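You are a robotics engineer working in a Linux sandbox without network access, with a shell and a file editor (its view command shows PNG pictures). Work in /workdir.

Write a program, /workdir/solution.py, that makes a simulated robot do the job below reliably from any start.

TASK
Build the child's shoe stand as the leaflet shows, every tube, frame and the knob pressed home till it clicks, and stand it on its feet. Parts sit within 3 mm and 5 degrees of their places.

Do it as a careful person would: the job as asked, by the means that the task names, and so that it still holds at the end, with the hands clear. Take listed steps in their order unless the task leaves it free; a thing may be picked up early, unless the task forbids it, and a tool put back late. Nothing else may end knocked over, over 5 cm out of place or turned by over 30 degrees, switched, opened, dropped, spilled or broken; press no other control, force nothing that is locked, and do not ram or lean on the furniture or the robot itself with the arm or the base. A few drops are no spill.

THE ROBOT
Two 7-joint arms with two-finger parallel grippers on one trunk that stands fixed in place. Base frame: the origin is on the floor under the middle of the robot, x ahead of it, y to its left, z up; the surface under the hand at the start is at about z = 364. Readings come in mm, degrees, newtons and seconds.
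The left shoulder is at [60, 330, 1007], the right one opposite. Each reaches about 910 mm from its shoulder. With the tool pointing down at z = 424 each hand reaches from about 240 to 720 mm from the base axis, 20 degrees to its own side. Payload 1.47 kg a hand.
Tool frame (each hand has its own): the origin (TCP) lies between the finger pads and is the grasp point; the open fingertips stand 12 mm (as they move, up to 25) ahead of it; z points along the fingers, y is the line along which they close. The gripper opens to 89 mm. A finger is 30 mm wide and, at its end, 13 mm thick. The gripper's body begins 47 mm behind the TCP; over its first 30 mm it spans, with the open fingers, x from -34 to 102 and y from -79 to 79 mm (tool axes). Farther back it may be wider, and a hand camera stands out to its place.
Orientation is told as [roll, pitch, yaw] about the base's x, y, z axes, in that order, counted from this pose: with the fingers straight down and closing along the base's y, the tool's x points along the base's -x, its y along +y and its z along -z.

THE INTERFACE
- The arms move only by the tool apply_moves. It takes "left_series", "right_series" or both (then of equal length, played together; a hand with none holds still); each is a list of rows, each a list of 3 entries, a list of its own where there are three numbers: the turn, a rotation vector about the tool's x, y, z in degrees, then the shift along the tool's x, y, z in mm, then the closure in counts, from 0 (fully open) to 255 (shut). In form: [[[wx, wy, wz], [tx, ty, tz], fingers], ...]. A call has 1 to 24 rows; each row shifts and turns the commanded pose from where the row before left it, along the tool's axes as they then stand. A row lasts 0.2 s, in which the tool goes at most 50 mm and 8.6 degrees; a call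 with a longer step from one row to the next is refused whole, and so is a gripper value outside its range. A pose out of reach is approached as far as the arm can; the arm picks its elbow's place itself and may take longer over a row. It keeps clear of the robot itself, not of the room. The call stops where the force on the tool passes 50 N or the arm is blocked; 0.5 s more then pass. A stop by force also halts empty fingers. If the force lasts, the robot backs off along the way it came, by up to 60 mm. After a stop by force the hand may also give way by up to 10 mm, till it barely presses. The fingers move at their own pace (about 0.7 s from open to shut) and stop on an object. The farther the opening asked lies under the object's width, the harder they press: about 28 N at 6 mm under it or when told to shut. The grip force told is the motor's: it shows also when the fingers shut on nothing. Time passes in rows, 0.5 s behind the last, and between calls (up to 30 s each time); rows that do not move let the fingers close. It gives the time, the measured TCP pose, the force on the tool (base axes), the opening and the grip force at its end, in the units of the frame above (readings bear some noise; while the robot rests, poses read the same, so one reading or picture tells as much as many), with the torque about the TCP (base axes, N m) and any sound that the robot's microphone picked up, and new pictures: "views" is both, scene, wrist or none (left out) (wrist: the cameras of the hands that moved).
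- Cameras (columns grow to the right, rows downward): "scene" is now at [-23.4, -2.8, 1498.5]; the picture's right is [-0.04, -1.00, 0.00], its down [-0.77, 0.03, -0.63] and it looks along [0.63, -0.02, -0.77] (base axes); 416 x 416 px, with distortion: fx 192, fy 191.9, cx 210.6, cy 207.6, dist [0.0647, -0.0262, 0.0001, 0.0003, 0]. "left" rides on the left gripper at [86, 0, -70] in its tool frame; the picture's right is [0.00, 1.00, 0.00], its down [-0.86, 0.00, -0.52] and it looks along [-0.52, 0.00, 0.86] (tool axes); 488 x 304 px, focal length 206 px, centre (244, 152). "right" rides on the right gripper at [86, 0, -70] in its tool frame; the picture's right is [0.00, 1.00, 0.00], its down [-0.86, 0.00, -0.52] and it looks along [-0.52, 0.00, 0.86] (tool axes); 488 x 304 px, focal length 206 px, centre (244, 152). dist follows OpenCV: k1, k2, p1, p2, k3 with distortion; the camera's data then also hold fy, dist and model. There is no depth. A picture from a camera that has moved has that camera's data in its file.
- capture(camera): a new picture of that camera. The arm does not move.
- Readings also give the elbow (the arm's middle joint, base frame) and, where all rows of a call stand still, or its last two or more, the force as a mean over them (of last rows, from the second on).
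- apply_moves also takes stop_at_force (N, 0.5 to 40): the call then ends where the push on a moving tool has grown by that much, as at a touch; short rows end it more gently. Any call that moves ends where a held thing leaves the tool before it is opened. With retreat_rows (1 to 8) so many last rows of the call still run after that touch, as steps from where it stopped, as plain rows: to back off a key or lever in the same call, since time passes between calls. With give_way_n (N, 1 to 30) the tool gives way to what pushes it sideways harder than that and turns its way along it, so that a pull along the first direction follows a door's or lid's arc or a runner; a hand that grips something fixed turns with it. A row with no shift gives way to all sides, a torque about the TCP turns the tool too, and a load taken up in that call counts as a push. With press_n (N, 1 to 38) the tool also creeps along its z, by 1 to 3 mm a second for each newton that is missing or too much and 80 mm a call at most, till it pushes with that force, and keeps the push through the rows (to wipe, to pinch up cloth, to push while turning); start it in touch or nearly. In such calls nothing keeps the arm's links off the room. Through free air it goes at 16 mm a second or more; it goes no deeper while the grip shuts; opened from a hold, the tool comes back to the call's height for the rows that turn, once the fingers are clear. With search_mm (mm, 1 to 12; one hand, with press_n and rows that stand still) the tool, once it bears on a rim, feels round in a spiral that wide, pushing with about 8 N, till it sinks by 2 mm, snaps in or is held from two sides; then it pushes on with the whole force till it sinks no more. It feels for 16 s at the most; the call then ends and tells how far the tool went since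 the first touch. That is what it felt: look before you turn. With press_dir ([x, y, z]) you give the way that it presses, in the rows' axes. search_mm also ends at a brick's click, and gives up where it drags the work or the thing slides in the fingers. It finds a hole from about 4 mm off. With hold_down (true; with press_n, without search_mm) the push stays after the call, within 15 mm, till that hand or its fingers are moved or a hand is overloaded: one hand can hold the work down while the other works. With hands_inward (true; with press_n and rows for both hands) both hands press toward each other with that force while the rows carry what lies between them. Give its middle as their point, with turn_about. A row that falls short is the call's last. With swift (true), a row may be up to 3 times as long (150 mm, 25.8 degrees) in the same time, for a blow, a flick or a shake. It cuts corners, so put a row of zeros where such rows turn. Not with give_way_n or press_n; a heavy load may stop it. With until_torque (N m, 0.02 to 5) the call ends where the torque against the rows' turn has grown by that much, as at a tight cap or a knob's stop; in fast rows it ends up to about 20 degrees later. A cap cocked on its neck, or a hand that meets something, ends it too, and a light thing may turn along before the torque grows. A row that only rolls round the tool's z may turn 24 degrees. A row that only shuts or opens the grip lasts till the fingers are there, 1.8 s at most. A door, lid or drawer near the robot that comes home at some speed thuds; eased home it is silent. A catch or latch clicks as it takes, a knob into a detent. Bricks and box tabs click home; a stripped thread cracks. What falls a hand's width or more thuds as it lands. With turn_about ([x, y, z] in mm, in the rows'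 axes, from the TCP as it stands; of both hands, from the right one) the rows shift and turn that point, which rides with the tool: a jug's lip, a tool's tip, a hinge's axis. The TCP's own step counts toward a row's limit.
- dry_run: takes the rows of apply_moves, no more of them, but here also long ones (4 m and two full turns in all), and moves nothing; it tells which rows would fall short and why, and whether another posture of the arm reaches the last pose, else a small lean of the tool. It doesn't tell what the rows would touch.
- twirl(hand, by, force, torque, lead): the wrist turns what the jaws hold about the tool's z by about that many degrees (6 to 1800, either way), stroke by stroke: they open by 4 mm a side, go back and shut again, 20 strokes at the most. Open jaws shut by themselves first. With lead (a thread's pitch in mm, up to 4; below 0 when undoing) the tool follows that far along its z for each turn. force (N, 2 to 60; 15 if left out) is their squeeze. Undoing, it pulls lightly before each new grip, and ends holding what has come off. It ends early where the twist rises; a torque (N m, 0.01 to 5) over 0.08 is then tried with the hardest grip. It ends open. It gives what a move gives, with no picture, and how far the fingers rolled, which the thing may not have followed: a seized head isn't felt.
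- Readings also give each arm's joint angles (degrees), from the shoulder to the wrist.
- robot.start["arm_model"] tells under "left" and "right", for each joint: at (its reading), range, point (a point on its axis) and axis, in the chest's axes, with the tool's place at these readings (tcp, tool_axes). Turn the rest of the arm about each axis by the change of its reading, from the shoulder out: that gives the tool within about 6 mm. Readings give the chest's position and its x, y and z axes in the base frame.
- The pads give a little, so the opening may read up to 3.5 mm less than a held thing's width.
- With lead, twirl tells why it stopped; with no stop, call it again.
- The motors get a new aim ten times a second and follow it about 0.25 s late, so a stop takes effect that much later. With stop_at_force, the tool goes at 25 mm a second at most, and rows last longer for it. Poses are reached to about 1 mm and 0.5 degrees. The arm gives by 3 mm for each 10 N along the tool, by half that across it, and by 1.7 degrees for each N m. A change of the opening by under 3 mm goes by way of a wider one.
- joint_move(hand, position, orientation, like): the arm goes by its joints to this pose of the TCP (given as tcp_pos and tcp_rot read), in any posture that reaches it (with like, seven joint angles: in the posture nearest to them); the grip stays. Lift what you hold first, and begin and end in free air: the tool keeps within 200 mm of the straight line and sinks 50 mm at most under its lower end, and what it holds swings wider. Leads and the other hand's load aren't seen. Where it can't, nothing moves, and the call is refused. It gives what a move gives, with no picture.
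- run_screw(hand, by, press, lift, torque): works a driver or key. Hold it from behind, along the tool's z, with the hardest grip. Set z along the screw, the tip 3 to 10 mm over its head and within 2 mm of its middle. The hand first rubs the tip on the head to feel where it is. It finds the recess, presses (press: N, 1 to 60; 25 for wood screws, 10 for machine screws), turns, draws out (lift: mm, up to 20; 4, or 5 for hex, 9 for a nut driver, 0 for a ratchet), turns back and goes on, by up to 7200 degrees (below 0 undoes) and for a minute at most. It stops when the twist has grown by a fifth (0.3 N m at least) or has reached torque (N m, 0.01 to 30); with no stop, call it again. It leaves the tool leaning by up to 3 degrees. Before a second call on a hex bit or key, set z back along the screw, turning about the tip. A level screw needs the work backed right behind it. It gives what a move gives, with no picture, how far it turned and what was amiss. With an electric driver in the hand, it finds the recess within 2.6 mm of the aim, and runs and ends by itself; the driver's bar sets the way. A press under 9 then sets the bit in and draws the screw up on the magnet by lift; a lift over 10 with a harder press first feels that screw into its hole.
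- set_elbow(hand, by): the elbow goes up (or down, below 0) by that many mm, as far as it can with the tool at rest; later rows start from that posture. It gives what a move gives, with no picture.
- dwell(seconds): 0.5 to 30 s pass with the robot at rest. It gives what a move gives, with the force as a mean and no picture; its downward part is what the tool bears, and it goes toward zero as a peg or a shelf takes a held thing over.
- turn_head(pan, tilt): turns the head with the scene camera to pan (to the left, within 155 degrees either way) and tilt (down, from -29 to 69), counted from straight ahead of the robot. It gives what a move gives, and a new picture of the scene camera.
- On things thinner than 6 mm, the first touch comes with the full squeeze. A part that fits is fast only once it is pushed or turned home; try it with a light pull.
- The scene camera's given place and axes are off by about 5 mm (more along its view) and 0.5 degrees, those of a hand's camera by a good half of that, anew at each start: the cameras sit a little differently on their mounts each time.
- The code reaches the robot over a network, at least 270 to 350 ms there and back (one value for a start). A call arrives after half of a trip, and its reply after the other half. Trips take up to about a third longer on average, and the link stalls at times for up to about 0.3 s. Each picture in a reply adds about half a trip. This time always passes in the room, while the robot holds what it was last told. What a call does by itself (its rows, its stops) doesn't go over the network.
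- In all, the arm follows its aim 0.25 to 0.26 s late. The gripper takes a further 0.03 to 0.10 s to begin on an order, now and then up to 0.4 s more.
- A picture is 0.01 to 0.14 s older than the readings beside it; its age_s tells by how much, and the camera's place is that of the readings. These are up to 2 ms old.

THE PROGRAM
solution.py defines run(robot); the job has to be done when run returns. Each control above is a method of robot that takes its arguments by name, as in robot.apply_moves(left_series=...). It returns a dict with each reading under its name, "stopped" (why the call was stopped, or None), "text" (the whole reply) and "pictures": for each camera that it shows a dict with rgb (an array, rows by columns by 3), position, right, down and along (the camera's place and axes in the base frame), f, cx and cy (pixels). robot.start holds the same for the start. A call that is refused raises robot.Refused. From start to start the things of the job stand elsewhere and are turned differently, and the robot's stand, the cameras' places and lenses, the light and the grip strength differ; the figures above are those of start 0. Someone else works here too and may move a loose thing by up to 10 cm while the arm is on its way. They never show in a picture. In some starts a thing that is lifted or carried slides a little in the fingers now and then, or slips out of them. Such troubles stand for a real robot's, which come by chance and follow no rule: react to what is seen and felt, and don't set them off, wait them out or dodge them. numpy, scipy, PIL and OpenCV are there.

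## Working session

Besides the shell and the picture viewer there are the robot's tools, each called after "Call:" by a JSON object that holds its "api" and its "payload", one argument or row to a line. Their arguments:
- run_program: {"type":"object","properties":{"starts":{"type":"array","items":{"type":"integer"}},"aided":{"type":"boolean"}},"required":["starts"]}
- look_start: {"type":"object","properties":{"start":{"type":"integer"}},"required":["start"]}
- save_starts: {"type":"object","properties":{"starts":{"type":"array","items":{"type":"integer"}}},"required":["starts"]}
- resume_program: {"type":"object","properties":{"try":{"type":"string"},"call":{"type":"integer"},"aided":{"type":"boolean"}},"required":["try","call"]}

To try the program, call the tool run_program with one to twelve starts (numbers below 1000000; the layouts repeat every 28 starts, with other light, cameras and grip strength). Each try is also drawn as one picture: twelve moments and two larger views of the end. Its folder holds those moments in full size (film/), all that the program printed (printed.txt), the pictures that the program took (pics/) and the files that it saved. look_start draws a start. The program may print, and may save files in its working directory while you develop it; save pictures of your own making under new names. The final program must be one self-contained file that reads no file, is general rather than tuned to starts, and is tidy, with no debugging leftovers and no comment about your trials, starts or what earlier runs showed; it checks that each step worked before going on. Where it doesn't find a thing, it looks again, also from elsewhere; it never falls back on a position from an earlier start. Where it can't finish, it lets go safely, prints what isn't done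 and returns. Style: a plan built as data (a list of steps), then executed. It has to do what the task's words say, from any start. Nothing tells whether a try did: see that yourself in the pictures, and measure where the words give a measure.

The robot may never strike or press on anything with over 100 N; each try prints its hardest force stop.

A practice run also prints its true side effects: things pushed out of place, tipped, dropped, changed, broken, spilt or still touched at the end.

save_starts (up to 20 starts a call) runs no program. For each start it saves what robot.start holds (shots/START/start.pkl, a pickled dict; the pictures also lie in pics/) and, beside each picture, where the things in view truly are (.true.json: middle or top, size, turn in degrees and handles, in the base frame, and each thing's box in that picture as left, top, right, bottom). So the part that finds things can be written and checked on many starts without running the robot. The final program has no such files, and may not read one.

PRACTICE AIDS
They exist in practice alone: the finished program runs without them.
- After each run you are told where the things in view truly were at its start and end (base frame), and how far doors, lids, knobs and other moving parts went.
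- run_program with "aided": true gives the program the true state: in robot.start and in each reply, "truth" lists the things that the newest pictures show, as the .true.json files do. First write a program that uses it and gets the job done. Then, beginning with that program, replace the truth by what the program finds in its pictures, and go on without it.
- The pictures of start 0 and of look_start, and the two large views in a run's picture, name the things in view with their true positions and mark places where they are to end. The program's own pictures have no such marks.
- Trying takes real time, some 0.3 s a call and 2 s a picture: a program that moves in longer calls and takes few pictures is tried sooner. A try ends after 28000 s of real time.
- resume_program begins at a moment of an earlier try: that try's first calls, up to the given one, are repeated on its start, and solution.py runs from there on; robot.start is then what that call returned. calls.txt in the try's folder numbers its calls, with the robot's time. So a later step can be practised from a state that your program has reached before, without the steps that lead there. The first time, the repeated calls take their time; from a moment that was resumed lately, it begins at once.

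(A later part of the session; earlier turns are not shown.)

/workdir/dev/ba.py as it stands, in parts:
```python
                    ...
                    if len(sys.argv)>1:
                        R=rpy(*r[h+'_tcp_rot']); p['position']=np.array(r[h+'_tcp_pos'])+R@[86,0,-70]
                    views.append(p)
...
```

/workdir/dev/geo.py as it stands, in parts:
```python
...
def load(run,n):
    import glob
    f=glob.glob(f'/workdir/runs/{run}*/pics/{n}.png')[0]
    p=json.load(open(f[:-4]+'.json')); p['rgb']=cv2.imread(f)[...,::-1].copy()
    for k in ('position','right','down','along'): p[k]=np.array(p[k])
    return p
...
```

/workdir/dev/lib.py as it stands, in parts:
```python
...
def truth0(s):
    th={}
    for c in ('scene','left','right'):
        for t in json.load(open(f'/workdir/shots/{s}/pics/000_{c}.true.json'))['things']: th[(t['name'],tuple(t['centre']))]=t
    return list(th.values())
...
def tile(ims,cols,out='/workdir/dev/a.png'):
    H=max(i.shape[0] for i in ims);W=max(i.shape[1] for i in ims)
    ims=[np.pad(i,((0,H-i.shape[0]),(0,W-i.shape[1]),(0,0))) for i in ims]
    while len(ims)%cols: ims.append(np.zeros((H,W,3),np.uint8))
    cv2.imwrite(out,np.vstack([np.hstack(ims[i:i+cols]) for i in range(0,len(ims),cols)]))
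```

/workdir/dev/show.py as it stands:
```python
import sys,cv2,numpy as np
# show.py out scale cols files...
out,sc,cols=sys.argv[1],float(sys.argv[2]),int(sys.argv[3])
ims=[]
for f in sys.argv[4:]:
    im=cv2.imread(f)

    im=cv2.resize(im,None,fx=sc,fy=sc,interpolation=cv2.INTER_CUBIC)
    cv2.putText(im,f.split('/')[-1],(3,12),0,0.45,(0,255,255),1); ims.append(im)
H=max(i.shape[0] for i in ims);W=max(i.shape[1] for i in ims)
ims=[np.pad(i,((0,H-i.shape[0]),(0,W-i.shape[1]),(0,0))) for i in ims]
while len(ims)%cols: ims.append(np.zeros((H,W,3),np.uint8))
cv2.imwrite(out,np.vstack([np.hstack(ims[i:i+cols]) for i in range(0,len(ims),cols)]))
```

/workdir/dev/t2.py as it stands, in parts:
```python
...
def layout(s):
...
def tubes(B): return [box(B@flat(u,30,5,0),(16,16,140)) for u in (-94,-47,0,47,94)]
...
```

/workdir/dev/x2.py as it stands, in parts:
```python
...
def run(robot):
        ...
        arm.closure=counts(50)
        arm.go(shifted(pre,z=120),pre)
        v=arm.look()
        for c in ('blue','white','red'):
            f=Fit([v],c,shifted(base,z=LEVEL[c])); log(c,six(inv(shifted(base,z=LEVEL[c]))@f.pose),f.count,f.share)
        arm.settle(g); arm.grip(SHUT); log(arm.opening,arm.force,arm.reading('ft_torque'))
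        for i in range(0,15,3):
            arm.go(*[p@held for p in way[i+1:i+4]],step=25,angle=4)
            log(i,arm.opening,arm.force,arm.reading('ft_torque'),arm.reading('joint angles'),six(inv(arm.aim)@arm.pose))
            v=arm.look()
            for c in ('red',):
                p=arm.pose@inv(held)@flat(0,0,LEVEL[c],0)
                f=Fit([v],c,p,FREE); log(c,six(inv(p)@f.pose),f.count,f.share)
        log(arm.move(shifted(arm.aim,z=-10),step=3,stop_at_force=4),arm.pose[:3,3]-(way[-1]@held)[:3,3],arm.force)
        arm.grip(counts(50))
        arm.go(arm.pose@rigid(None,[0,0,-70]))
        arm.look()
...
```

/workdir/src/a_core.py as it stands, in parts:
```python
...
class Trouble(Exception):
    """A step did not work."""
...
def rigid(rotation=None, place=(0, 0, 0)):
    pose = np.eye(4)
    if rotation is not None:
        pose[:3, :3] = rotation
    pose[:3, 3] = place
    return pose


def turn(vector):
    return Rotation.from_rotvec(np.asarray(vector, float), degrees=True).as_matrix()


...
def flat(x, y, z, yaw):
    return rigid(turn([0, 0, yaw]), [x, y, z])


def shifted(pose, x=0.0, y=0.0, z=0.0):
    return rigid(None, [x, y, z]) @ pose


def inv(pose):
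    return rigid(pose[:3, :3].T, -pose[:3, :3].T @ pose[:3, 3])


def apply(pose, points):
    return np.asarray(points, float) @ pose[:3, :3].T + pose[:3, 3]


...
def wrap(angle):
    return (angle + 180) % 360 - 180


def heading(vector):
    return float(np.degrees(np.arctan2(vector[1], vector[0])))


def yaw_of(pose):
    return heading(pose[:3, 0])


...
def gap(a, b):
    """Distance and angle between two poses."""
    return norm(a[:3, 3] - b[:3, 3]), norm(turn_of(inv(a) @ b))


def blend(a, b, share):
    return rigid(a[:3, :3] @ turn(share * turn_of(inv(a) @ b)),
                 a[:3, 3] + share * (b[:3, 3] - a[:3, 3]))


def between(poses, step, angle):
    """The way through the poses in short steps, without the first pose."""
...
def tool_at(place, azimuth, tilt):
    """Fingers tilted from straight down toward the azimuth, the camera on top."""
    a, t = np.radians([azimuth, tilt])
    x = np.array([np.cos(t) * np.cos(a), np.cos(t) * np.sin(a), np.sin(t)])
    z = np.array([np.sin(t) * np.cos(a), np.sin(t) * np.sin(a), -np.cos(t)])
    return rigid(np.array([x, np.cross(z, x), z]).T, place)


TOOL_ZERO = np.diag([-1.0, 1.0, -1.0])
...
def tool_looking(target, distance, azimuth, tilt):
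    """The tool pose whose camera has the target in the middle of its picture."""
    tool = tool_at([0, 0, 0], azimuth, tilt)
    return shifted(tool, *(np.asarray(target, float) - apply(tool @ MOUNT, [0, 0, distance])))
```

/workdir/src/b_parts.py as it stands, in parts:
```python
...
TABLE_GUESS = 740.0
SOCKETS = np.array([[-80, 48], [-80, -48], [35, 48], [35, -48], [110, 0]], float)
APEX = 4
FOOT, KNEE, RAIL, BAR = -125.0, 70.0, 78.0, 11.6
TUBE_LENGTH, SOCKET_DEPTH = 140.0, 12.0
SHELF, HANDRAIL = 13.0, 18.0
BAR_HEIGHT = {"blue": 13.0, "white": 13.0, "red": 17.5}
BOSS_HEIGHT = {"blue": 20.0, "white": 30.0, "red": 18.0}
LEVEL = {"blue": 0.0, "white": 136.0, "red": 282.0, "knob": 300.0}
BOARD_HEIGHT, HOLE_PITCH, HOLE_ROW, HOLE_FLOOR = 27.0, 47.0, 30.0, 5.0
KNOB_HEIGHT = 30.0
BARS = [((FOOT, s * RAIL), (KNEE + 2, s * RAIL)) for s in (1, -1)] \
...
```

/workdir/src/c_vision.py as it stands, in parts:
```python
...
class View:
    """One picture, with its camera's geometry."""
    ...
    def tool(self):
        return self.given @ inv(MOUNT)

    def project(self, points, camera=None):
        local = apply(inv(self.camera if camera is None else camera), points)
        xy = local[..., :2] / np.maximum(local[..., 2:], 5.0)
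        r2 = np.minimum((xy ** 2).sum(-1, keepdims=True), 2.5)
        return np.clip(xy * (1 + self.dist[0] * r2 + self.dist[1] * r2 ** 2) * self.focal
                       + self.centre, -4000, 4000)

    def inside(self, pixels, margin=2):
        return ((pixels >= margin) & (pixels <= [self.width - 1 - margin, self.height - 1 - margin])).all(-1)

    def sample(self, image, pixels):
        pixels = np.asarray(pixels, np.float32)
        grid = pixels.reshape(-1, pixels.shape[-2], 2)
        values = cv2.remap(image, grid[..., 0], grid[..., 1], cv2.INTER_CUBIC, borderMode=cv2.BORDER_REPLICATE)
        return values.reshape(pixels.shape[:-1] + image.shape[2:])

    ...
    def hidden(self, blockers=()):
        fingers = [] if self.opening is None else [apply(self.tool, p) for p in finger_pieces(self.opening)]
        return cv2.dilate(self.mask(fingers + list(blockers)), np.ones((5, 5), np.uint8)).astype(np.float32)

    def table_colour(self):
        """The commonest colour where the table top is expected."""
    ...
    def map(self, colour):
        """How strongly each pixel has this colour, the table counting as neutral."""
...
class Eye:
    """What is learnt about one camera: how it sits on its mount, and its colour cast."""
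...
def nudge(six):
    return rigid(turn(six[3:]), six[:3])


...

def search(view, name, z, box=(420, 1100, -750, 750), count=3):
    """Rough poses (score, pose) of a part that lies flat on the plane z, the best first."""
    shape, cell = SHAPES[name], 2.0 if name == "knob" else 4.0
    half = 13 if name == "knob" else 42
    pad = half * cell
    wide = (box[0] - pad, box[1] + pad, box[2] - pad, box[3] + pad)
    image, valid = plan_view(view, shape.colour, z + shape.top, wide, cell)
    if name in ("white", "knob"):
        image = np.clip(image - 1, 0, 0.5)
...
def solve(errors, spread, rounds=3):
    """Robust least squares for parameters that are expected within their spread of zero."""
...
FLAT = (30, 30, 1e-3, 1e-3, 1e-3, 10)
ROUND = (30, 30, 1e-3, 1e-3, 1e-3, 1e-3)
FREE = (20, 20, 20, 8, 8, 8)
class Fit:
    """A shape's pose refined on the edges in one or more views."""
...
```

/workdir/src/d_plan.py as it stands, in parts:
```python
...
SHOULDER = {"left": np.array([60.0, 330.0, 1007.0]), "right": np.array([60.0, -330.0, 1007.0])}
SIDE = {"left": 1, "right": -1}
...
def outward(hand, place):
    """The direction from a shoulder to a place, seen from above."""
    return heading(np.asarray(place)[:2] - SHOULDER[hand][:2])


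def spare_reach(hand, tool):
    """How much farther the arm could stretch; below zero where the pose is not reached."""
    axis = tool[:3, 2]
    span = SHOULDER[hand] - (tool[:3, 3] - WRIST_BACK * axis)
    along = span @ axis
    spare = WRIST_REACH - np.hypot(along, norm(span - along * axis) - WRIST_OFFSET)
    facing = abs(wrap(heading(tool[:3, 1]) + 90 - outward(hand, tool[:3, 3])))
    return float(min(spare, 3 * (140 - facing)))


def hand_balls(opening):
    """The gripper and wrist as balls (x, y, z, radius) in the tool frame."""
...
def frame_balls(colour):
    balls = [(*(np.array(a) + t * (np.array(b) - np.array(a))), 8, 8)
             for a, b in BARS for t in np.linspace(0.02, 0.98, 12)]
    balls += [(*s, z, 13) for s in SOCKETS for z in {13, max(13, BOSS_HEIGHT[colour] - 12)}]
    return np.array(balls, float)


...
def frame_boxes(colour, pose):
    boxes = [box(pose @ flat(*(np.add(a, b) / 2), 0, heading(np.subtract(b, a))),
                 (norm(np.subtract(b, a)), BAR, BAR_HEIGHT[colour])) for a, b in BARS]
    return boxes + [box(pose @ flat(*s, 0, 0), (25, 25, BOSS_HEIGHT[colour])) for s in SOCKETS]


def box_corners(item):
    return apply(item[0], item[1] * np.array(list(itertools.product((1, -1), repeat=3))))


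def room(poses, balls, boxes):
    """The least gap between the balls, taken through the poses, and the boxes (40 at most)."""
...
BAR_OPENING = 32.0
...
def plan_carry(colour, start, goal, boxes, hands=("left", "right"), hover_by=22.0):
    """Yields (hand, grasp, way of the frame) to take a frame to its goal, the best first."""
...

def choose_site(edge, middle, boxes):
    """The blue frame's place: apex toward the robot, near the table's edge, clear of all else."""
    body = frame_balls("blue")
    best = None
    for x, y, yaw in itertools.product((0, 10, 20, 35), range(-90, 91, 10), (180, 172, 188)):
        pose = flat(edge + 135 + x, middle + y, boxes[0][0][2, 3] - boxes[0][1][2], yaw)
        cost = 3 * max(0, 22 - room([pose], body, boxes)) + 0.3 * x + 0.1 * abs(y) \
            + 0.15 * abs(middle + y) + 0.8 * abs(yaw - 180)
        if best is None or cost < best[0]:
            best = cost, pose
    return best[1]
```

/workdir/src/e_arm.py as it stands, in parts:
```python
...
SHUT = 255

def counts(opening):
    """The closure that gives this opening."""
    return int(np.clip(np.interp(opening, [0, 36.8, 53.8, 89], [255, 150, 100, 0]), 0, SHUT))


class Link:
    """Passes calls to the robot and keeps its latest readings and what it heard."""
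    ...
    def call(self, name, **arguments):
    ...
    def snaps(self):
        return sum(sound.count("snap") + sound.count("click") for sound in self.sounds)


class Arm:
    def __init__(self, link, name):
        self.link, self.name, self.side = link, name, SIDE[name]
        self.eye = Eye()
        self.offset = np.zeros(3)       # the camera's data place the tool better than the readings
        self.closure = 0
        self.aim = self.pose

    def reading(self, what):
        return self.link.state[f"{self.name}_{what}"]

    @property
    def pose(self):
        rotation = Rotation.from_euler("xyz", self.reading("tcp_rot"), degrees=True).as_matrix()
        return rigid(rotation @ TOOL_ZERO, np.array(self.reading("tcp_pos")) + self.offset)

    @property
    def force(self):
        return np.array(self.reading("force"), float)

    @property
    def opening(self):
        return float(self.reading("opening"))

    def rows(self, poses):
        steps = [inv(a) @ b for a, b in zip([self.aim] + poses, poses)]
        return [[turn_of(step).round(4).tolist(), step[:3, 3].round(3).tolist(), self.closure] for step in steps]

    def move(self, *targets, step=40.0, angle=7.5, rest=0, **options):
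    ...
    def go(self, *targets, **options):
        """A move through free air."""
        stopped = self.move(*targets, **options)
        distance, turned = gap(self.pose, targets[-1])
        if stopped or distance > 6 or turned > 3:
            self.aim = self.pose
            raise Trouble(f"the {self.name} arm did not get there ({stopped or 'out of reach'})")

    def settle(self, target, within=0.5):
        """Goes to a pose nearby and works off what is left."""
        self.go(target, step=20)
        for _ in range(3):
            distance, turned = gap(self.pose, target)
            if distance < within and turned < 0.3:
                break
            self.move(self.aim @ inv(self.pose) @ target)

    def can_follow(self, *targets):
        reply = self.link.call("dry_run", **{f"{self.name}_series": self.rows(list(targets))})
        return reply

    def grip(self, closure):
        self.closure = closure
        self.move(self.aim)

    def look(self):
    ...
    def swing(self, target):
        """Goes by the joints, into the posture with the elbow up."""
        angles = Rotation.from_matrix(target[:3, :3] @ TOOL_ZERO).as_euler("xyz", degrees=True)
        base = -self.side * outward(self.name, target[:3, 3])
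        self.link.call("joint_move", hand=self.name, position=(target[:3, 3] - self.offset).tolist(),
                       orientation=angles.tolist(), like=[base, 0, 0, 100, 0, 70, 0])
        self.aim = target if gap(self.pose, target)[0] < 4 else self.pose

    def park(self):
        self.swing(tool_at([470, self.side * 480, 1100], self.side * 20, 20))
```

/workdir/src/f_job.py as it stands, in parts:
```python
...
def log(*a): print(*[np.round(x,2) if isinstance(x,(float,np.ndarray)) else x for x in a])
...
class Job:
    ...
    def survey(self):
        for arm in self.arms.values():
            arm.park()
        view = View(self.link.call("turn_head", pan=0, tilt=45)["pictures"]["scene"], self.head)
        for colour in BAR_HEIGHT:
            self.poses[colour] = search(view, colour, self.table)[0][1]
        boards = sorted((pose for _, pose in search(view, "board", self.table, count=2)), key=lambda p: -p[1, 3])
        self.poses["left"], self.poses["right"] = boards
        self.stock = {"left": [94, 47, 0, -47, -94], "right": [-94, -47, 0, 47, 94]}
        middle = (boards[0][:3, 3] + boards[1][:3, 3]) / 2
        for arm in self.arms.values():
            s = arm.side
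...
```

View /workdir/dev/a.png

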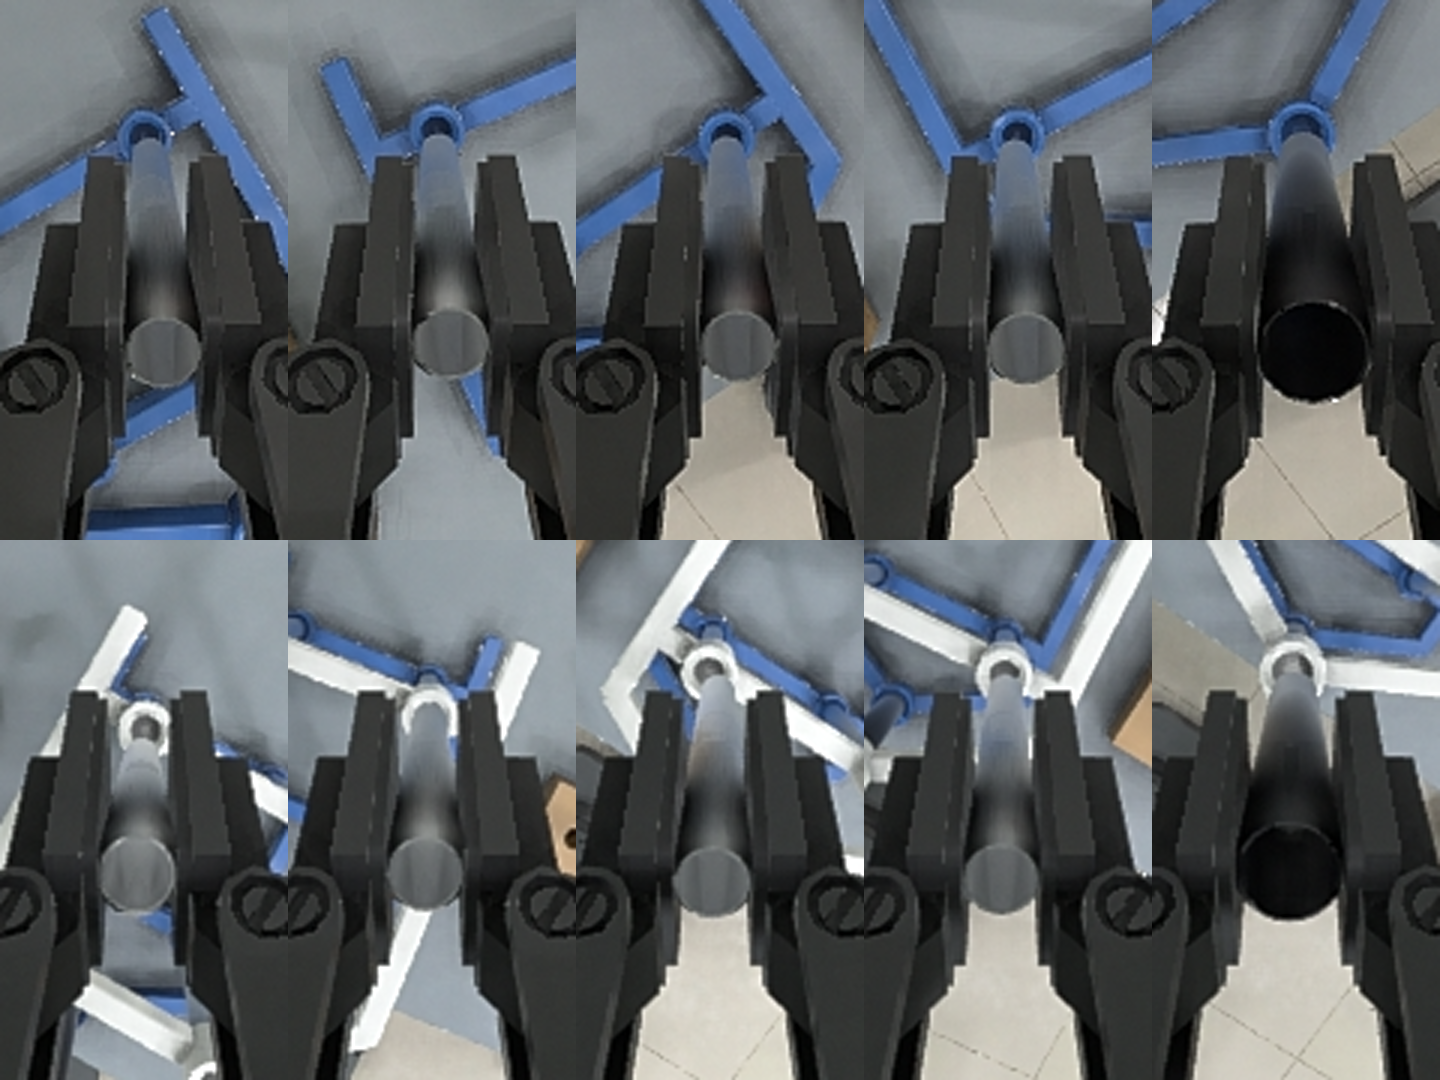

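```bash
cd /workdir; cat dev/t2.py; cat > dev/t3.py <<'E'
exec(open('/workdir/dev/lib.py').read())
def table_span(view, z, middle):
    box=(380,1200,middle-170,middle+170); cell=4.0
    x, y = np.meshgrid(np.arange(box[0], box[1], cell), np.arange(box[2], box[3], cell))
    pixels = view.project(np.stack([x, y, np.full_like(x, z)], -1))
    off=np.log(np.maximum(view.sample(view.rgb,pixels),1)/view.table_colour())
    apart=np.ptp(off,axis=2)+0.35*abs(off.mean(2))
    return x[0],np.percentile(apart,30,axis=0)
ims=[]
for s in range(28):
    st=pickle.load(open(f'/workdir/shots/{s}/start.pkl','rb'))
    v=View(st['pictures']['scene'],Eye())
    b=[t['centre'] for t in truth0(s) if 'board' in t['name']]
    fr=[t['centre'] for t in truth0(s) if 'blue' in t['name']]
    mid=fr[0][1] if fr else 0
    x,p=table_span(v,740,mid)
    print(s,round(mid),[round(st[h+'_tcp_pos'][2]) for h in SIDE],v.table_colour().round(),''.join(str(min(9,int(q*40))) for q in p[::2]))
    if s in (1,2,5,9,13,17,21,25): ims.append(st['pictures']['scene']['rgb'][60:300,90:330,::-1])
tile([cv2.resize(i,None,fx=1.5,fy=1.5) for i in ims],4)
E
python dev/t3.py
```

```text
from lib import *
def layout(s):
    T=truth0(s); P={}
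    for n in ('blue','white','red'):
        t=[t for t in T if n in t['name']][0]; P[n]=flat(*t['centre'][:2],740,t['yaw'])
    k=[t for t in T if 'knob' in t['name']][0]; P['knob']=flat(*k['centre'][:2],767,0)
    for t in T:
        if 'handrail' in t['name']:
            left=t['centre'][1]>0; P['left' if left else 'right']=flat(*t['centre'][:2],740,t['yaw'])@flat(94 if left else -94,-30,0,0)
    return P
def tubes(B): return [box(B@flat(u,30,5,0),(16,16,140)) for u in (-94,-47,0,47,94)]
def desc(g,way): return f"bar {np.round(g[:2,3])} az {heading(g[:3,1])+90:.0f} tilt {np.degrees(np.arccos(-g[2,2])):.0f} n{len(way)}"
if __name__=='__main__':
  rng=np.random.default_rng(0)
  for s in range(28):
    P=layout(s); edge=560 if s==17 else 510; t0=time.time()
    boards=[box(P[h],(240,120,27)) for h in ('left','right')]+[box(P['knob'],(28,28,30))]
    fr={n:frame_boxes(n,P[n]) for n in ('white','red')}
    B=boards+tubes(P['left'])+tubes(P['right'])+fr['white']+fr['red']
    site=choose_site(edge,(P['left'][1,3]+P['right'][1,3])/2,B)
    out=f'{s} {np.round(xyw(site))}'
    st=frame_boxes('blue',site)+[box(site@flat(*q,8,0),(16,16,140)) for q in SOCKETS]
    st2=st+frame_boxes('white',shifted(site,z=136))+[box(site@flat(*q,154,0),(16,16,140)) for q in SOCKETS]
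    for n,Bx in (('blue',B),('white',boards+tubes(P['right'])+fr['red']+st),('red',boards+st2)):
        r=next(plan_carry(n,P[n],shifted(site,z=LEVEL[n]),Bx,hover_by=26),None)
        if n!='blue': out+=f" | {round(yaw_of(P[n]))} {r and (r[0][0]+' '+desc(r[1],r[2])+' sp'+str(round(min(spare_reach(r[0],w@r[1]) for w in r[2]))))}"
    print(out,round(time.time()-t0,1),flush=True)
0 3 [988, 988] [113. 115. 116.] 7877765667777654730111112349999743332222233223345653100000000001111111000013489999999999999789999999999
1 -15 [1049, 983] [119. 122. 127.] 8887766667777752101123468322222222222223665542100100001011111111100000012359999999999998889989999999999
2 -86 [1052, 1060] [101. 107. 107.] 9899878679999994311111111100259997211111111111125999962111111111111111001359999999999999999999999999999
3 -9 [1003, 1042] [119. 115. 107.] 7877655677777634011110111223343322111111111111111111211000000000001247999999998876457776666767889977789
4 -67 [1005, 1009] [91. 98. 98.] 7766555776665443111111111236999532222222222235999973111111222222211110012799999999999997899999999999999
5 -51 [1083, 1016] [101. 108. 104.] 9766655555555546610000001237999421111111111111223331111111111111111111101269999999998897888889999999888
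6 6 [1055, 1067] [119. 118. 110.] 8876666777776544011111001279993222221221222359999720000000000000000146699999999999989899999999999999999
7 -9 [1028, 1067] [109. 100.  93.] 7766666677666544110000001249995322222222223322221110000000000000000000002569999999999999998888888999999
8 24 [984, 1047] [142. 144. 141.] 9986668888755311122454322212222222246556311111100000000000000111111103499999999999999998888888888888899
9 -96 [1002, 1011] [113. 117. 113.] 6666665666665544401111111011399972111111111122239999621111112222222111110144999999999999988998999999999
10 5 [1024, 1028] [116. 120. 121.] 9988766577777664311111111379832222222223333599997310000000000000000000002448999999999899979889999999999
11 -12 [1077, 978] [116. 117. 114.] 5555555555554547601111112479842221111111223369996200000000000011110000123499999999999897878989999998888
12 11 [1076, 988] [135. 136. 135.] 6654555656654540111110112369997433332222333459996311101110001111110001247899999998777677688899999877877
13 7 [1076, 1074] [124. 116. 107.] 8788876567888762122221111012468732111121111234599998310000000000000011244589999999998877888998989999999
14 -8 [1023, 986] [118. 120. 122.] 7776656566666666611111111112222222111111111111111222110000000011111111100146999999999989997997999999999
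15 8 [1045, 1018] [116. 118. 118.] 9776665655555555401100012366532222112222233469996211000000000000000000134799999999877887766778899977788
16 -2 [1029, 1010] [134. 134. 131.] 6666655566666566411112447942222222223334443221111000000000000000000000000237999999999999868889999999999
17 105 [1047, 1082] [104. 105. 104.] 8896777665666667667765301111112335699533322111111123699962110000000000000000000033799999999999999999999
18 5 [1004, 1026] [122. 124. 124.] 7765555566666665301111123469842222222112233323344200000000000110000124799999999997966898899999999999878
19 8 [1012, 1073] [110. 119. 126.] 7888765577777633011112499942222222233333454442100000000000000000000111359999999999999978999999999999999
20 101 [1081, 1050] [102. 102.  94.] 7766667777665630001123899965544444555555699994100000000000000001122587899999999999988999999999989999999
21 4 [1012, 1025] [ 99.  99. 100.] 7777655666666644301110122344565322222212223348999842000000000000010000135999999999999878999999999999988
22 -3 [984, 1022] [137. 146. 151.] 8988866677777753200011111223434322222222222345653110000000000000111100022699999999999988999999999999999
23 -95 [1025, 1061] [114. 117. 120.] 7766566777665553000001123699532332222222335999951000000000011111111100127999999999999999999999999998999
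24 40 [1078, 1024] [129. 131. 137.] 6555545544444565641111112246854333222222223356999731100000000000111111000012489999999999888788899999999
25 9 [1044, 1029] [107. 110. 113.] 7776566777765432000112234544322222222223357941100000000000000011110111135999999999999899999999999999999
26 -77 [1058, 1060] [ 99. 103. 102.] 9666665656655454100000001123699943222222111123499995210000010001111000023699999999999999988778899998899
27 -78 [1050, 999] [ 99. 106. 108.] 8887566677776654411111111111125899632222121111123599995311111112121111101359999999999999999999999999999
```

View /workdir/dev/a.png

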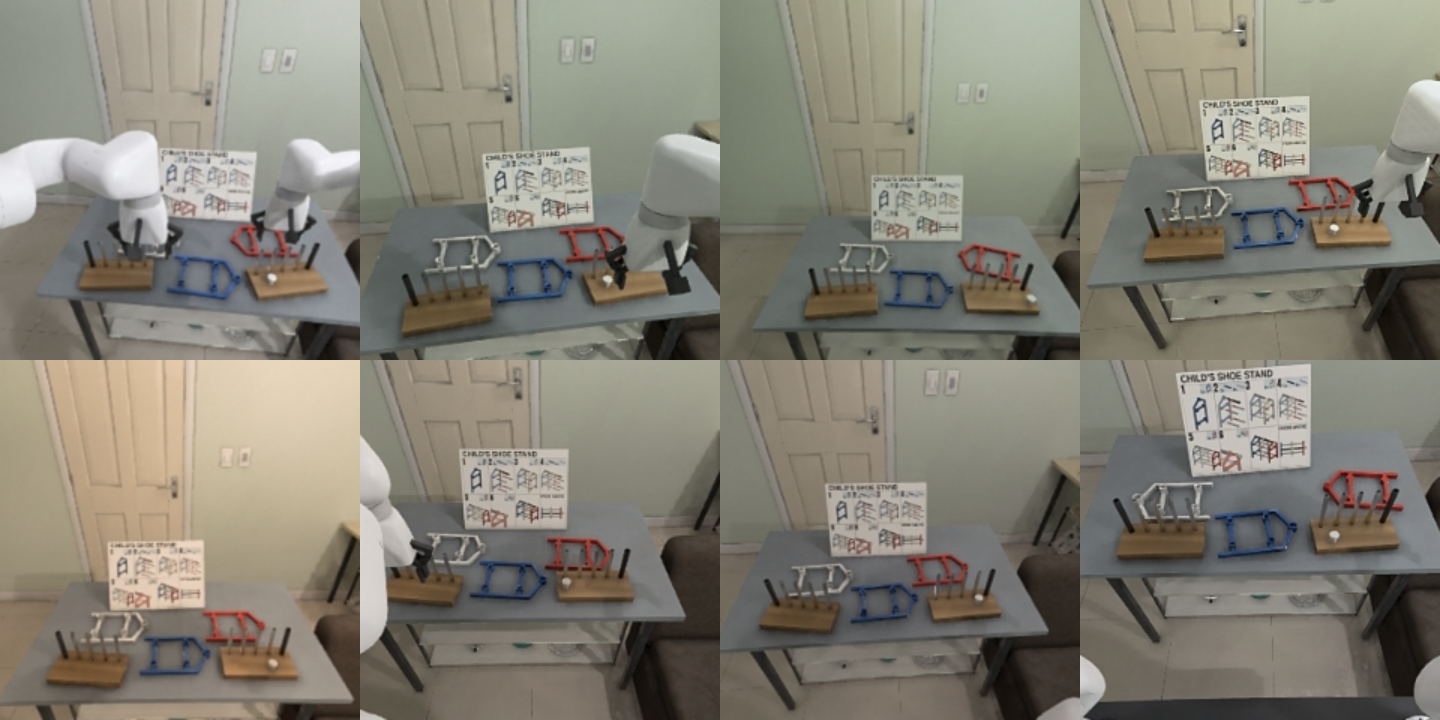

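```bash
cd /workdir; python - <<'E'
import re
p='src/c_vision.py'; s=open(p).read()
s=s.replace('''def search(view, name, z, box=(420, 1100, -750, 750), count=3):''','''def bare_table(view, z, middle, things):
    """From where to where the table top runs ahead of the robot: its edge, and the leaflet's foot."""
    x, y = np.meshgrid(np.arange(380, 1200, 4.0), middle + np.arange(-170, 171, 4.0))
    pixels = view.project(np.stack([x, y, np.full_like(x, z)], -1))
    off = np.log(np.maximum(view.sample(view.rgb, pixels), 1) / view.table_colour())
    apart = np.ptp(off, axis=2) + 0.35 * abs(off.mean(2))
    apart[view.sample(view.hidden(things), pixels) > 0.5] = 0
    bare = np.percentile(apart, 35, axis=0) < 0.085
    ends = np.flatnonzero(np.diff(np.r_[0, bare, 0])).reshape(-1, 2)
    if not len(ends):
        raise Trouble("the table was not found")
    first, last = max(ends, key=lambda run: run[1] - run[0])
    return float(x[0, first]), float(x[0, last - 1])


def search(view, name, z, box=(420, 1100, -750, 750), count=3):''')
open(p,'w').write(s)

p='src/d_plan.py'; s=open(p).read()
s=s[:s.index('def choose_site')]
s+='''def facing(hand, tool):
    """How far the tool is turned from facing straight away from its shoulder."""
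    return wrap(heading(tool[:3, 1]) + 90 - outward(hand, tool[:3, 3]))


def least_tilt(hand, places, azimuth=None, spare=25, tilts=range(25, 65, 5)):
    """The most upright tilt of the tool with which the hand reaches all the places."""
    for tilt in tilts:
        if all(spare_reach(hand, tool_at(place, outward(hand, place) if azimuth is None else azimuth, tilt)) > spare
               for place in places):
            return tilt
    return None


def find_way(hand, start, goal, balls, boxes):
    """Tool poses from start to goal, over or round whatever stands between."""
    ways = []
    sideways = [(0, 0), (0, 140 * SIDE[hand]), (0, 240 * SIDE[hand]), (-140, 0), (0, -140 * SIDE[hand])]
    for rise, (x, y), end in itertools.product((0, 40, 80, 130, 190, 250, 320), sideways, (0, 1)):
        top = min(start[2, 3], goal[2, 3]) + rise
        a, b = (shifted(pose, z=max(0, top - pose[2, 3])) for pose in (start, goal))
        vias = [shifted((a, b)[end], x, y, max(a[2, 3], b[2, 3]) - (a, b)[end][2, 3])] if x or y else []
        if abs(facing(hand, a) - facing(hand, b)) > 120:       # the wrist must turn by way of its middle
            place = vias[0][:3, 3] if vias else (a[:3, 3] + b[:3, 3]) / 2
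            half = (facing(hand, a) + facing(hand, b)) / 2 + outward(hand, place) - heading(a[:3, 1]) - 90
            vias = [rigid(turn([0, 0, half]) @ a[:3, :3], place)]
        if vias or not end:
            ways.append([start, a, *vias, b, goal])
    tight = min(12, room([start, goal], balls, boxes)) - 1.5
    short = min(0, spare_reach(hand, start), spare_reach(hand, goal)) - 1
    best = 0, None
    for way in sorted(ways, key=lambda way: sum(gap(a, b)[0] for a, b in zip(way, way[1:]))):
        across = [way[1]] + between(way[1:-1], 20, 8)
        legs = between(way[:2], 20, 8) + between(way[-2:], 20, 8)
        if all(spare_reach(hand, pose) > short for pose in across) and room(legs, balls, boxes) > tight:
            free = room(across, balls, boxes)
            if free > 12:
                return way[1:]
            best = max(best, (free, way[1:]), key=lambda item: item[0])
    if best[1] is None:
        raise Trouble(f"the {hand} hand has no free way")
    return best[1]


def carried(balls, pose):
    """Balls given in a part's axes, in the axes of the tool that holds it at this pose."""
    return np.c_[apply(pose, balls[:, :3]), balls[:, 3]]


def raising_way(base, end):
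    """Poses of the blue frame while the stand turns over its feet, which end at the place given."""
    feet = apply(base, [FOOT, 0, 0])
    along = -end[:3, 0]
    ahead = (feet - end[:3, 3]) @ along
    way = []
    for angle in np.linspace(0, 90, 16):
        s = np.sin(np.radians(angle))
        back = min(ahead, STAND_LENGTH * (1 - s)) if ahead < STAND_LENGTH else ahead * (1 - s)
        place = end[:3, 3] + along * (back if ahead > 0 else ahead * (1 - s)) + (feet - end[:3, 3] - along * ahead) * (1 - s)
        way.append(rigid(blend(base, end, s)[:3, :3] @ turn([0, -angle, 0]), place + [0, 0, min(angle, 6)])
                   @ rigid(None, [-FOOT, 0, 0]))
    return way
'''
s=s.replace('''    facing = abs(wrap(heading(tool[:3, 1]) + 90 - outward(hand, tool[:3, 3])))
    return float(min(spare, 3 * (140 - facing)))''','''    return float(min(spare, 3 * (140 - abs(facing(hand, tool)))))''')
f=s[s.index('def facing'):s.index('def least_tilt')]
s=s.replace(f,'').replace('def spare_reach',f+'def spare_reach')
open(p,'w').write(s)
p='src/b_parts.py'; s=open(p).read()
s=s.replace('KNOB_HEIGHT = 30.0','KNOB_HEIGHT, KNOB_WIDTH = 30.0, 28.0\nSTAND_LENGTH = 300.0')
open(p,'w').write(s)
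E
cat > dev/t3.py <<'E'
from t2 import *
for s in range(28):
    st=pickle.load(open(f'/workdir/shots/{s}/start.pkl','rb'))
    v=View(st['pictures']['scene'],Eye()); P=layout(s)
    B=[box(P[h],(240,120,27)) for h in ('left','right')]+tubes(P['left'])+tubes(P['right'])+sum((frame_boxes(n,P[n]) for n in BAR_HEIGHT),[])
    mid=(P['left'][1,3]+P['right'][1,3])/2
    near,far=bare_table(v,740,mid,[box_corners(b) for b in B])
    C=np.vstack([box_corners(b) for b in B])
    print(s,round(mid),near,far,far-near,C[:,0].min().round(),C[:,0].max().round(),end=' | ' if s%2==0 else '\n')
E
cd dev; python t3.py
```

```text
0 0 520.0 976.0 456.0 555.0 950.0 | 1 1 500.0 968.0 468.0 530.0 931.0
2 -92 508.0 964.0 456.0 532.0 934.0 | 3 4 504.0 920.0 416.0 534.0 972.0
4 -46 504.0 956.0 452.0 566.0 928.0 | 5 -50 516.0 964.0 448.0 537.0 929.0
6 1 504.0 920.0 416.0 570.0 907.0 | 7 -1 504.0 956.0 452.0 529.0 936.0
8 17 488.0 972.0 484.0 529.0 938.0 | 9 -93 512.0 968.0 456.0 568.0 933.0
10 7 512.0 956.0 444.0 558.0 924.0 | 11 4 512.0 948.0 436.0 570.0 904.0
12 13 496.0 944.0 448.0 568.0 946.0 | 13 13 500.0 944.0 444.0 548.0 914.0
14 1 516.0 964.0 448.0 558.0 944.0 | 15 8 512.0 956.0 444.0 538.0 957.0
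16 -8 512.0 964.0 452.0 542.0 945.0 | 17 110 560.0 1020.0 460.0 607.0 979.0
18 9 512.0 928.0 416.0 555.0 1007.0 | 19 1 504.0 944.0 440.0 537.0 907.0
20 100 496.0 908.0 412.0 559.0 893.0 | 21 8 508.0 952.0 444.0 542.0 923.0
22 -2 500.0 956.0 456.0 545.0 963.0 | 23 -93 504.0 948.0 444.0 534.0 932.0
24 52 520.0 984.0 464.0 541.0 947.0 | 25 6 492.0 944.0 452.0 556.0 926.0
26 -86 504.0 956.0 452.0 563.0 938.0 | 27 -90 512.0 968.0 456.0 562.0 945.0
```

```bash
cd /workdir; python dev/show.py dev/a.png 2.2 2 runs/007_start0/pics/004_scene.png runs/007_start0/pics/013_left.png
```

```text
(no output)
```

View /workdir/dev/a.png

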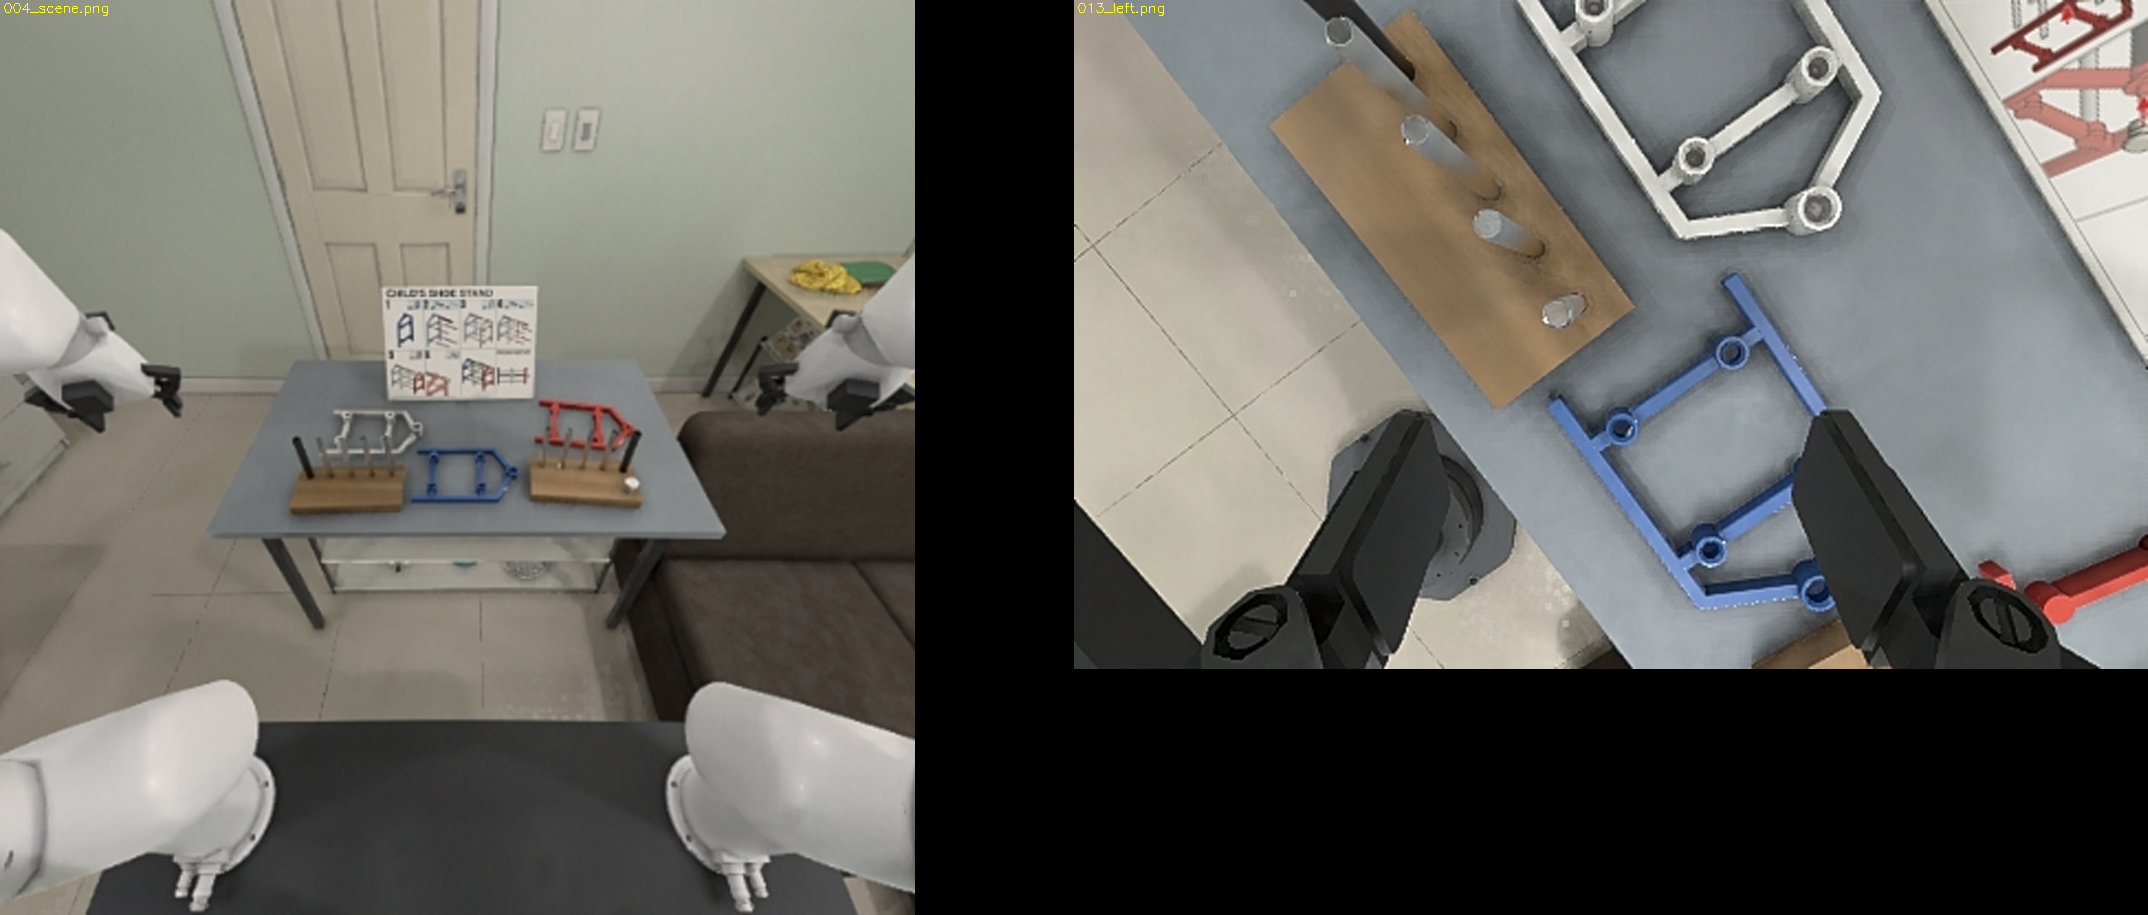

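```bash
cd /workdir; python - <<'E'
p='src/c_vision.py'; s=open(p).read()
i=s.index('def bare_table'); j=s.index('def search')
s=s[:i]+'''def longest_run(flags, values):
    ends = np.flatnonzero(np.diff(np.r_[0, flags, 0])).reshape(-1, 2)
    if not len(ends):
        raise Trouble("the table was not found")
    first, last = max(ends, key=lambda run: run[1] - run[0])
    return float(values[first]), float(values[last - 1])


def table_limits(view, z, middle, things):
    """The table's front edge and the leaflet's foot (x), and the sides of both (y)."""
    x, y = np.meshgrid(np.arange(380, 1200, 4.0), middle + np.arange(-700, 701, 4.0))
    pixels = view.project(np.stack([x, y, np.full_like(x, z)], -1))
    off = np.log(np.maximum(view.sample(view.rgb, pixels), 1) / view.table_colour())
    apart = np.ptp(off, axis=2) + 0.35 * abs(off.mean(2))
    apart[view.sample(view.hidden(things), pixels) > 0.5] = 0
    x, y = x[0], y[:, 0]
    near, far = longest_run(np.percentile(apart[abs(y - middle) < 170], 35, axis=0) < 0.085, x)
    sides = longest_run(np.percentile(apart[:, (x > near) & (x < far)], 35, axis=1) < 0.085, y)
    behind = np.median(apart[:, (x > far) & (x < far + 80)], axis=1) > 0.085
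    return near, far, sides, longest_run(behind & (y > sides[0] + 30) & (y < sides[1] - 30), y)


'''+s[j:]
s+='''
    def good(self, count, share=0.55):
        return self.count >= count and self.share >= share
'''
open(p,'w').write(s)

p='src/e_arm.py'; s=open(p).read()
s=s.replace('''        self.closure = 0
        self.aim = self.pose
''','''        self.closure = 0
        self.aim = self.pose
        self.rest = tool_at([470, self.side * 480, 1100], self.side * 20, 20)
        self.load = None
''')
s=s.replace('''    def settle(self, target, within=0.5):
        """Goes to a pose nearby and works off what is left."""
        self.go(target, step=20)
        for _ in range(3):
            distance, turned = gap(self.pose, target)
            if distance < within and turned < 0.3:
                break
            self.move(self.aim @ inv(self.pose) @ target)

    def can_follow(self, *targets):
        reply = self.link.call("dry_run", **{f"{self.name}_series": self.rows(list(targets))})
        return reply
''','''    def settle(self, target, within=0.6):
        """Goes to a pose nearby and works off what is left."""
        self.go(self.aim @ inv(self.pose) @ target, step=20)
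        for _ in range(2):
            distance, turned = gap(self.pose, target)
            if distance < within and turned < 0.4:
                break
            self.go(self.aim @ inv(self.pose) @ target)

    def press(self, depth, force):
        """Goes straight down till it meets this force. Returns whether it did."""
        return self.move(shifted(self.aim, z=-depth), step=3, stop_at_force=force) is not None

    def can_follow(self, *targets):
        reply = self.link.call("dry_run", **{f"{self.name}_series": self.rows(list(targets))})
        return "fall short" not in reply["text"]
''')
s=s[:s.index('\n    def park(self)')]
s=s.replace('''class Arm:''','''class Load:
    """What a hand holds: its name, its width between the pads, and its pose in the tool frame."""

    def __init__(self, name, width, pose, balls):
        self.name, self.width, self.pose, self.balls = name, width, pose, balls


class Arm:''')
s=s.replace('''    def rows(self''','''    @property
    def holds(self):
        return self.load is not None and -4.5 < self.opening - self.load.width < 4.5

    @property
    def balls(self):
        balls = hand_balls(max(self.opening, opening_at(self.closure)))
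        return np.vstack([balls, carried(self.load.balls, self.load.pose)]) if self.load else balls

    def rows(self''')
s=s.replace('''def counts(opening):
    """The closure that gives this opening."""
    return int(np.clip(np.interp(opening, [0, 36.8, 53.8, 89], [255, 150, 100, 0]), 0, SHUT))
''','''def closure_for(opening):
    return int(np.interp(opening, [0, 36.8, 53.8, 89], [SHUT, 150, 100, 0]))


def opening_at(closure):
    return float(np.interp(closure, [0, 100, 150, SHUT], [89, 53.8, 36.8, 0]))
''')
open(p,'w').write(s)
E
cat > src/f_bench.py <<'E'


# ------------------------------------------------------------------ what is on the table

FRAMES = ("blue", "white", "red")
HOLES = (-2 * HOLE_PITCH, -HOLE_PITCH, 0.0, HOLE_PITCH, 2 * HOLE_PITCH)
ENOUGH = {"blue": 60, "white": 50, "red": 60, "left": 50, "right": 50, "knob": 12}


def kind(name):
    """The boards are named after the hand on whose side they lie."""
    return "board" if name in SIDE else name


class Bench:
    """Where the things are, as last seen."""

    def __init__(self):
        self.z = TABLE_GUESS
        self.near = self.far = self.sides = self.leaflet = None
        self.poses = {}
        self.stock = {board: dict.fromkeys(HOLES, SHELF) for board in SIDE}
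        self.built = []
        self.filled = {colour: set() for colour in FRAMES}

    def seat(self, colour, socket):
        """The pose of a tube's lower end in a frame's socket."""
        return self.poses[colour] @ flat(*SOCKETS[socket], BOSS_HEIGHT[colour] - SOCKET_DEPTH, 0)

    def hole(self, board, place):
        return self.poses[board] @ flat(place, HOLE_ROW, HOLE_FLOOR, 0)

    def boxes_of(self, name):
        pose = self.poses[name]
        if name == "knob":
            return [box(pose, (KNOB_WIDTH, KNOB_WIDTH, KNOB_HEIGHT))]
        if name in SIDE:
            return [box(pose, (240, 120, BOARD_HEIGHT))] + [
                box(self.hole(name, place), (16, 16, TUBE_LENGTH)) for place in self.stock[name]]
        return frame_boxes(name, pose) + [
            box(self.seat(name, socket), (16, 16, TUBE_LENGTH)) for socket in self.filled[name]]

    def things(self, without=()):
        return [item for name in self.poses if name not in without for item in self.boxes_of(name)]

    def boxes(self, without=()):
        """All that a hand or its load must keep clear of, but for the table top."""
        if self.leaflet is None:
            return self.things(without)
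        foot = rigid(turn([0, 20, 0]), [self.far, np.mean(self.leaflet), self.z])
        return self.things(without) + [box(foot @ flat(20, 0, 0, 0), (40, np.ptp(self.leaflet), 300))]

    def on_table(self, points, margin=0):
        x, y = np.asarray(points)[..., 0], np.asarray(points)[..., 1]
        return bool(((x > self.near + margin) & (y > self.sides[0] + margin) & (y < self.sides[1] - margin)).all())

    def fit(self, views, name, pose=None, freedom=None, **options):
        pose = self.poses[name] if pose is None else pose
        top = pose[2, 3] + 35
        blockers = [box_corners(item) for item in self.things([name] if name not in self.built + list(SIDE) else [])
                    if box_corners(item)[:, 2].max() > top]
        return Fit(views, kind(name), pose, freedom or (ROUND if name == "knob" else FLAT), blockers, **options)

    def levels(self, name):
        """The heights at which a thing may stand."""
        if name in self.built:
            return [self.z + LEVEL[name]]
        return [self.z + BOARD_HEIGHT, self.z] if name == "knob" else [self.z]

    def plausible(self, name, pose):
        if name == "knob":
            over = any((abs(apply(inv(self.poses[board]), pose[:3, 3])[:2]) < [120, 60]).all() for board in SIDE)
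            return over == (pose[2, 3] > self.z + 10) and all(
                room([pose], np.array([[0, 0, 0, 1.0]]), frame_boxes(colour, flat(*self.poses[colour][:2, 3], pose[2, 3] - 5, yaw_of(self.poses[colour])))) > 8
                for colour in FRAMES if colour not in self.built)
        return name not in SIDE or all(gap(pose, self.poses[other])[0] > 100 for other in SIDE if other != name)

    def spot(self, view, name, around, reach):
        """Searches one view for a thing; returns its best fit, or None."""
        x, y = around[:2]
        fits = []
        for z in self.levels(name):
            for _, pose in search(view, kind(name), z, (x - reach, x + reach, y - reach, y + reach)):
                if name in SIDE and abs(wrap(yaw_of(pose) - yaw_of(self.poses[name]))) > 90:
                    pose = pose @ flat(0, 0, 0, 180)
                if self.plausible(name, pose):
                    fits.append(self.fit([view], name, pose))
        fits = [fit for fit in fits if fit.good(ENOUGH[name] * 1.5, 0.65)]
        return max(fits, key=lambda fit: fit.count * fit.share, default=None)

    def update(self, view, name):
        """Corrects a thing's pose from a view; returns whether the view shows it."""
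        fit = self.fit([view], name)
        log('   see', name, fit.count, fit.share, six(inv(self.poses[name]) @ fit.pose)[[0, 1, 5]])  # DEV
        if not fit.good(ENOUGH[name], 0.7):
            other = self.spot(view, name, self.poses[name][:3, 3], 130)
            if other and other.count > 1.15 * fit.count:
                fit = other
                log('   spotted', name, fit.count, fit.share, six(inv(self.poses[name]) @ fit.pose)[[0, 1, 5]])  # DEV
        if fit.good(ENOUGH[name]):
            self.move(name, fit.pose)
        return fit.good(ENOUGH[name])

    def move(self, name, pose):
        """Notes a new pose; what is built in one piece moves as one."""
        change = pose @ inv(self.poses[name]) if name in self.built else None
        for other in self.built if name in self.built else ():
            self.poses[other] = change @ self.poses[other]
        self.poses[name] = pose

    def calibrate(self, views):
        """Finds how a hand's camera sits on its mount, and with it where the things in its views lie."""
        eye = views[0].eye
        for spans in ((9, 6, 4), (3, 2)):
            seen = {}
            for name in (*FRAMES, *SIDE):
                fits = [fit for fit in (self.fit([view], name, spans=spans) for view in views) if fit.good(80, 0.5)]
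                fits = [fit for fit in fits if gap(fit.pose, fits[0].pose)[0] < 15]
                if len(fits) > 1:
                    seen[name] = fits
            if len(seen) < 2:
                raise Trouble("too little was seen to calibrate a hand's camera")

            def poses(x):
                return [fits[0].pose @ flat(x[6 + 3 * i], x[7 + 3 * i], 0, x[8 + 3 * i])
                        for i, fits in enumerate(seen.values())]

            def errors(x):
                return np.concatenate([trace.errors(pose, trace.view.camera @ nudge(x[:6]))
                                       for pose, fits in zip(poses(x), seen.values())
                                       for fit in fits for trace in fit.traces])

            x = solve(errors, [3, 3, 3, 0.4, 0.4, 0.4] + [10, 10, 5] * len(seen))
            log('calib', six(eye.error @ nudge(x[:6])), float(np.median(abs(errors(x)))), {k: len(v) for k, v in seen.items()})  # DEV
            eye.error = eye.error @ nudge(x[:6])
            self.poses.update(zip(seen, poses(x)))

    def align(self, view, rough):
        """Corrects the head camera by the things that it showed at these rough poses."""
        corners = np.array([[u, v, 10.0] for u in (-100, 100) for v in (-60, 60)])
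        seen = view.project(np.vstack([apply(pose, corners) for pose in rough.values()]))
        true = np.vstack([apply(self.poses[name] @ flat(0, 0, 0, 180 * round(
            wrap(yaw_of(pose) - yaw_of(self.poses[name])) / 180)), corners) for name, pose in rough.items()])
        x = solve(lambda x: (view.project(true, view.camera @ nudge(x)) - seen).ravel(), [6, 6, 10, 0.6, 0.6, 0.6])
        view.eye.error = view.eye.error @ nudge(x)

    def read_stock(self, views, board):
        """Finds the black handrail, which tells along which side of the board the tubes stand."""
        def brightness(choice):
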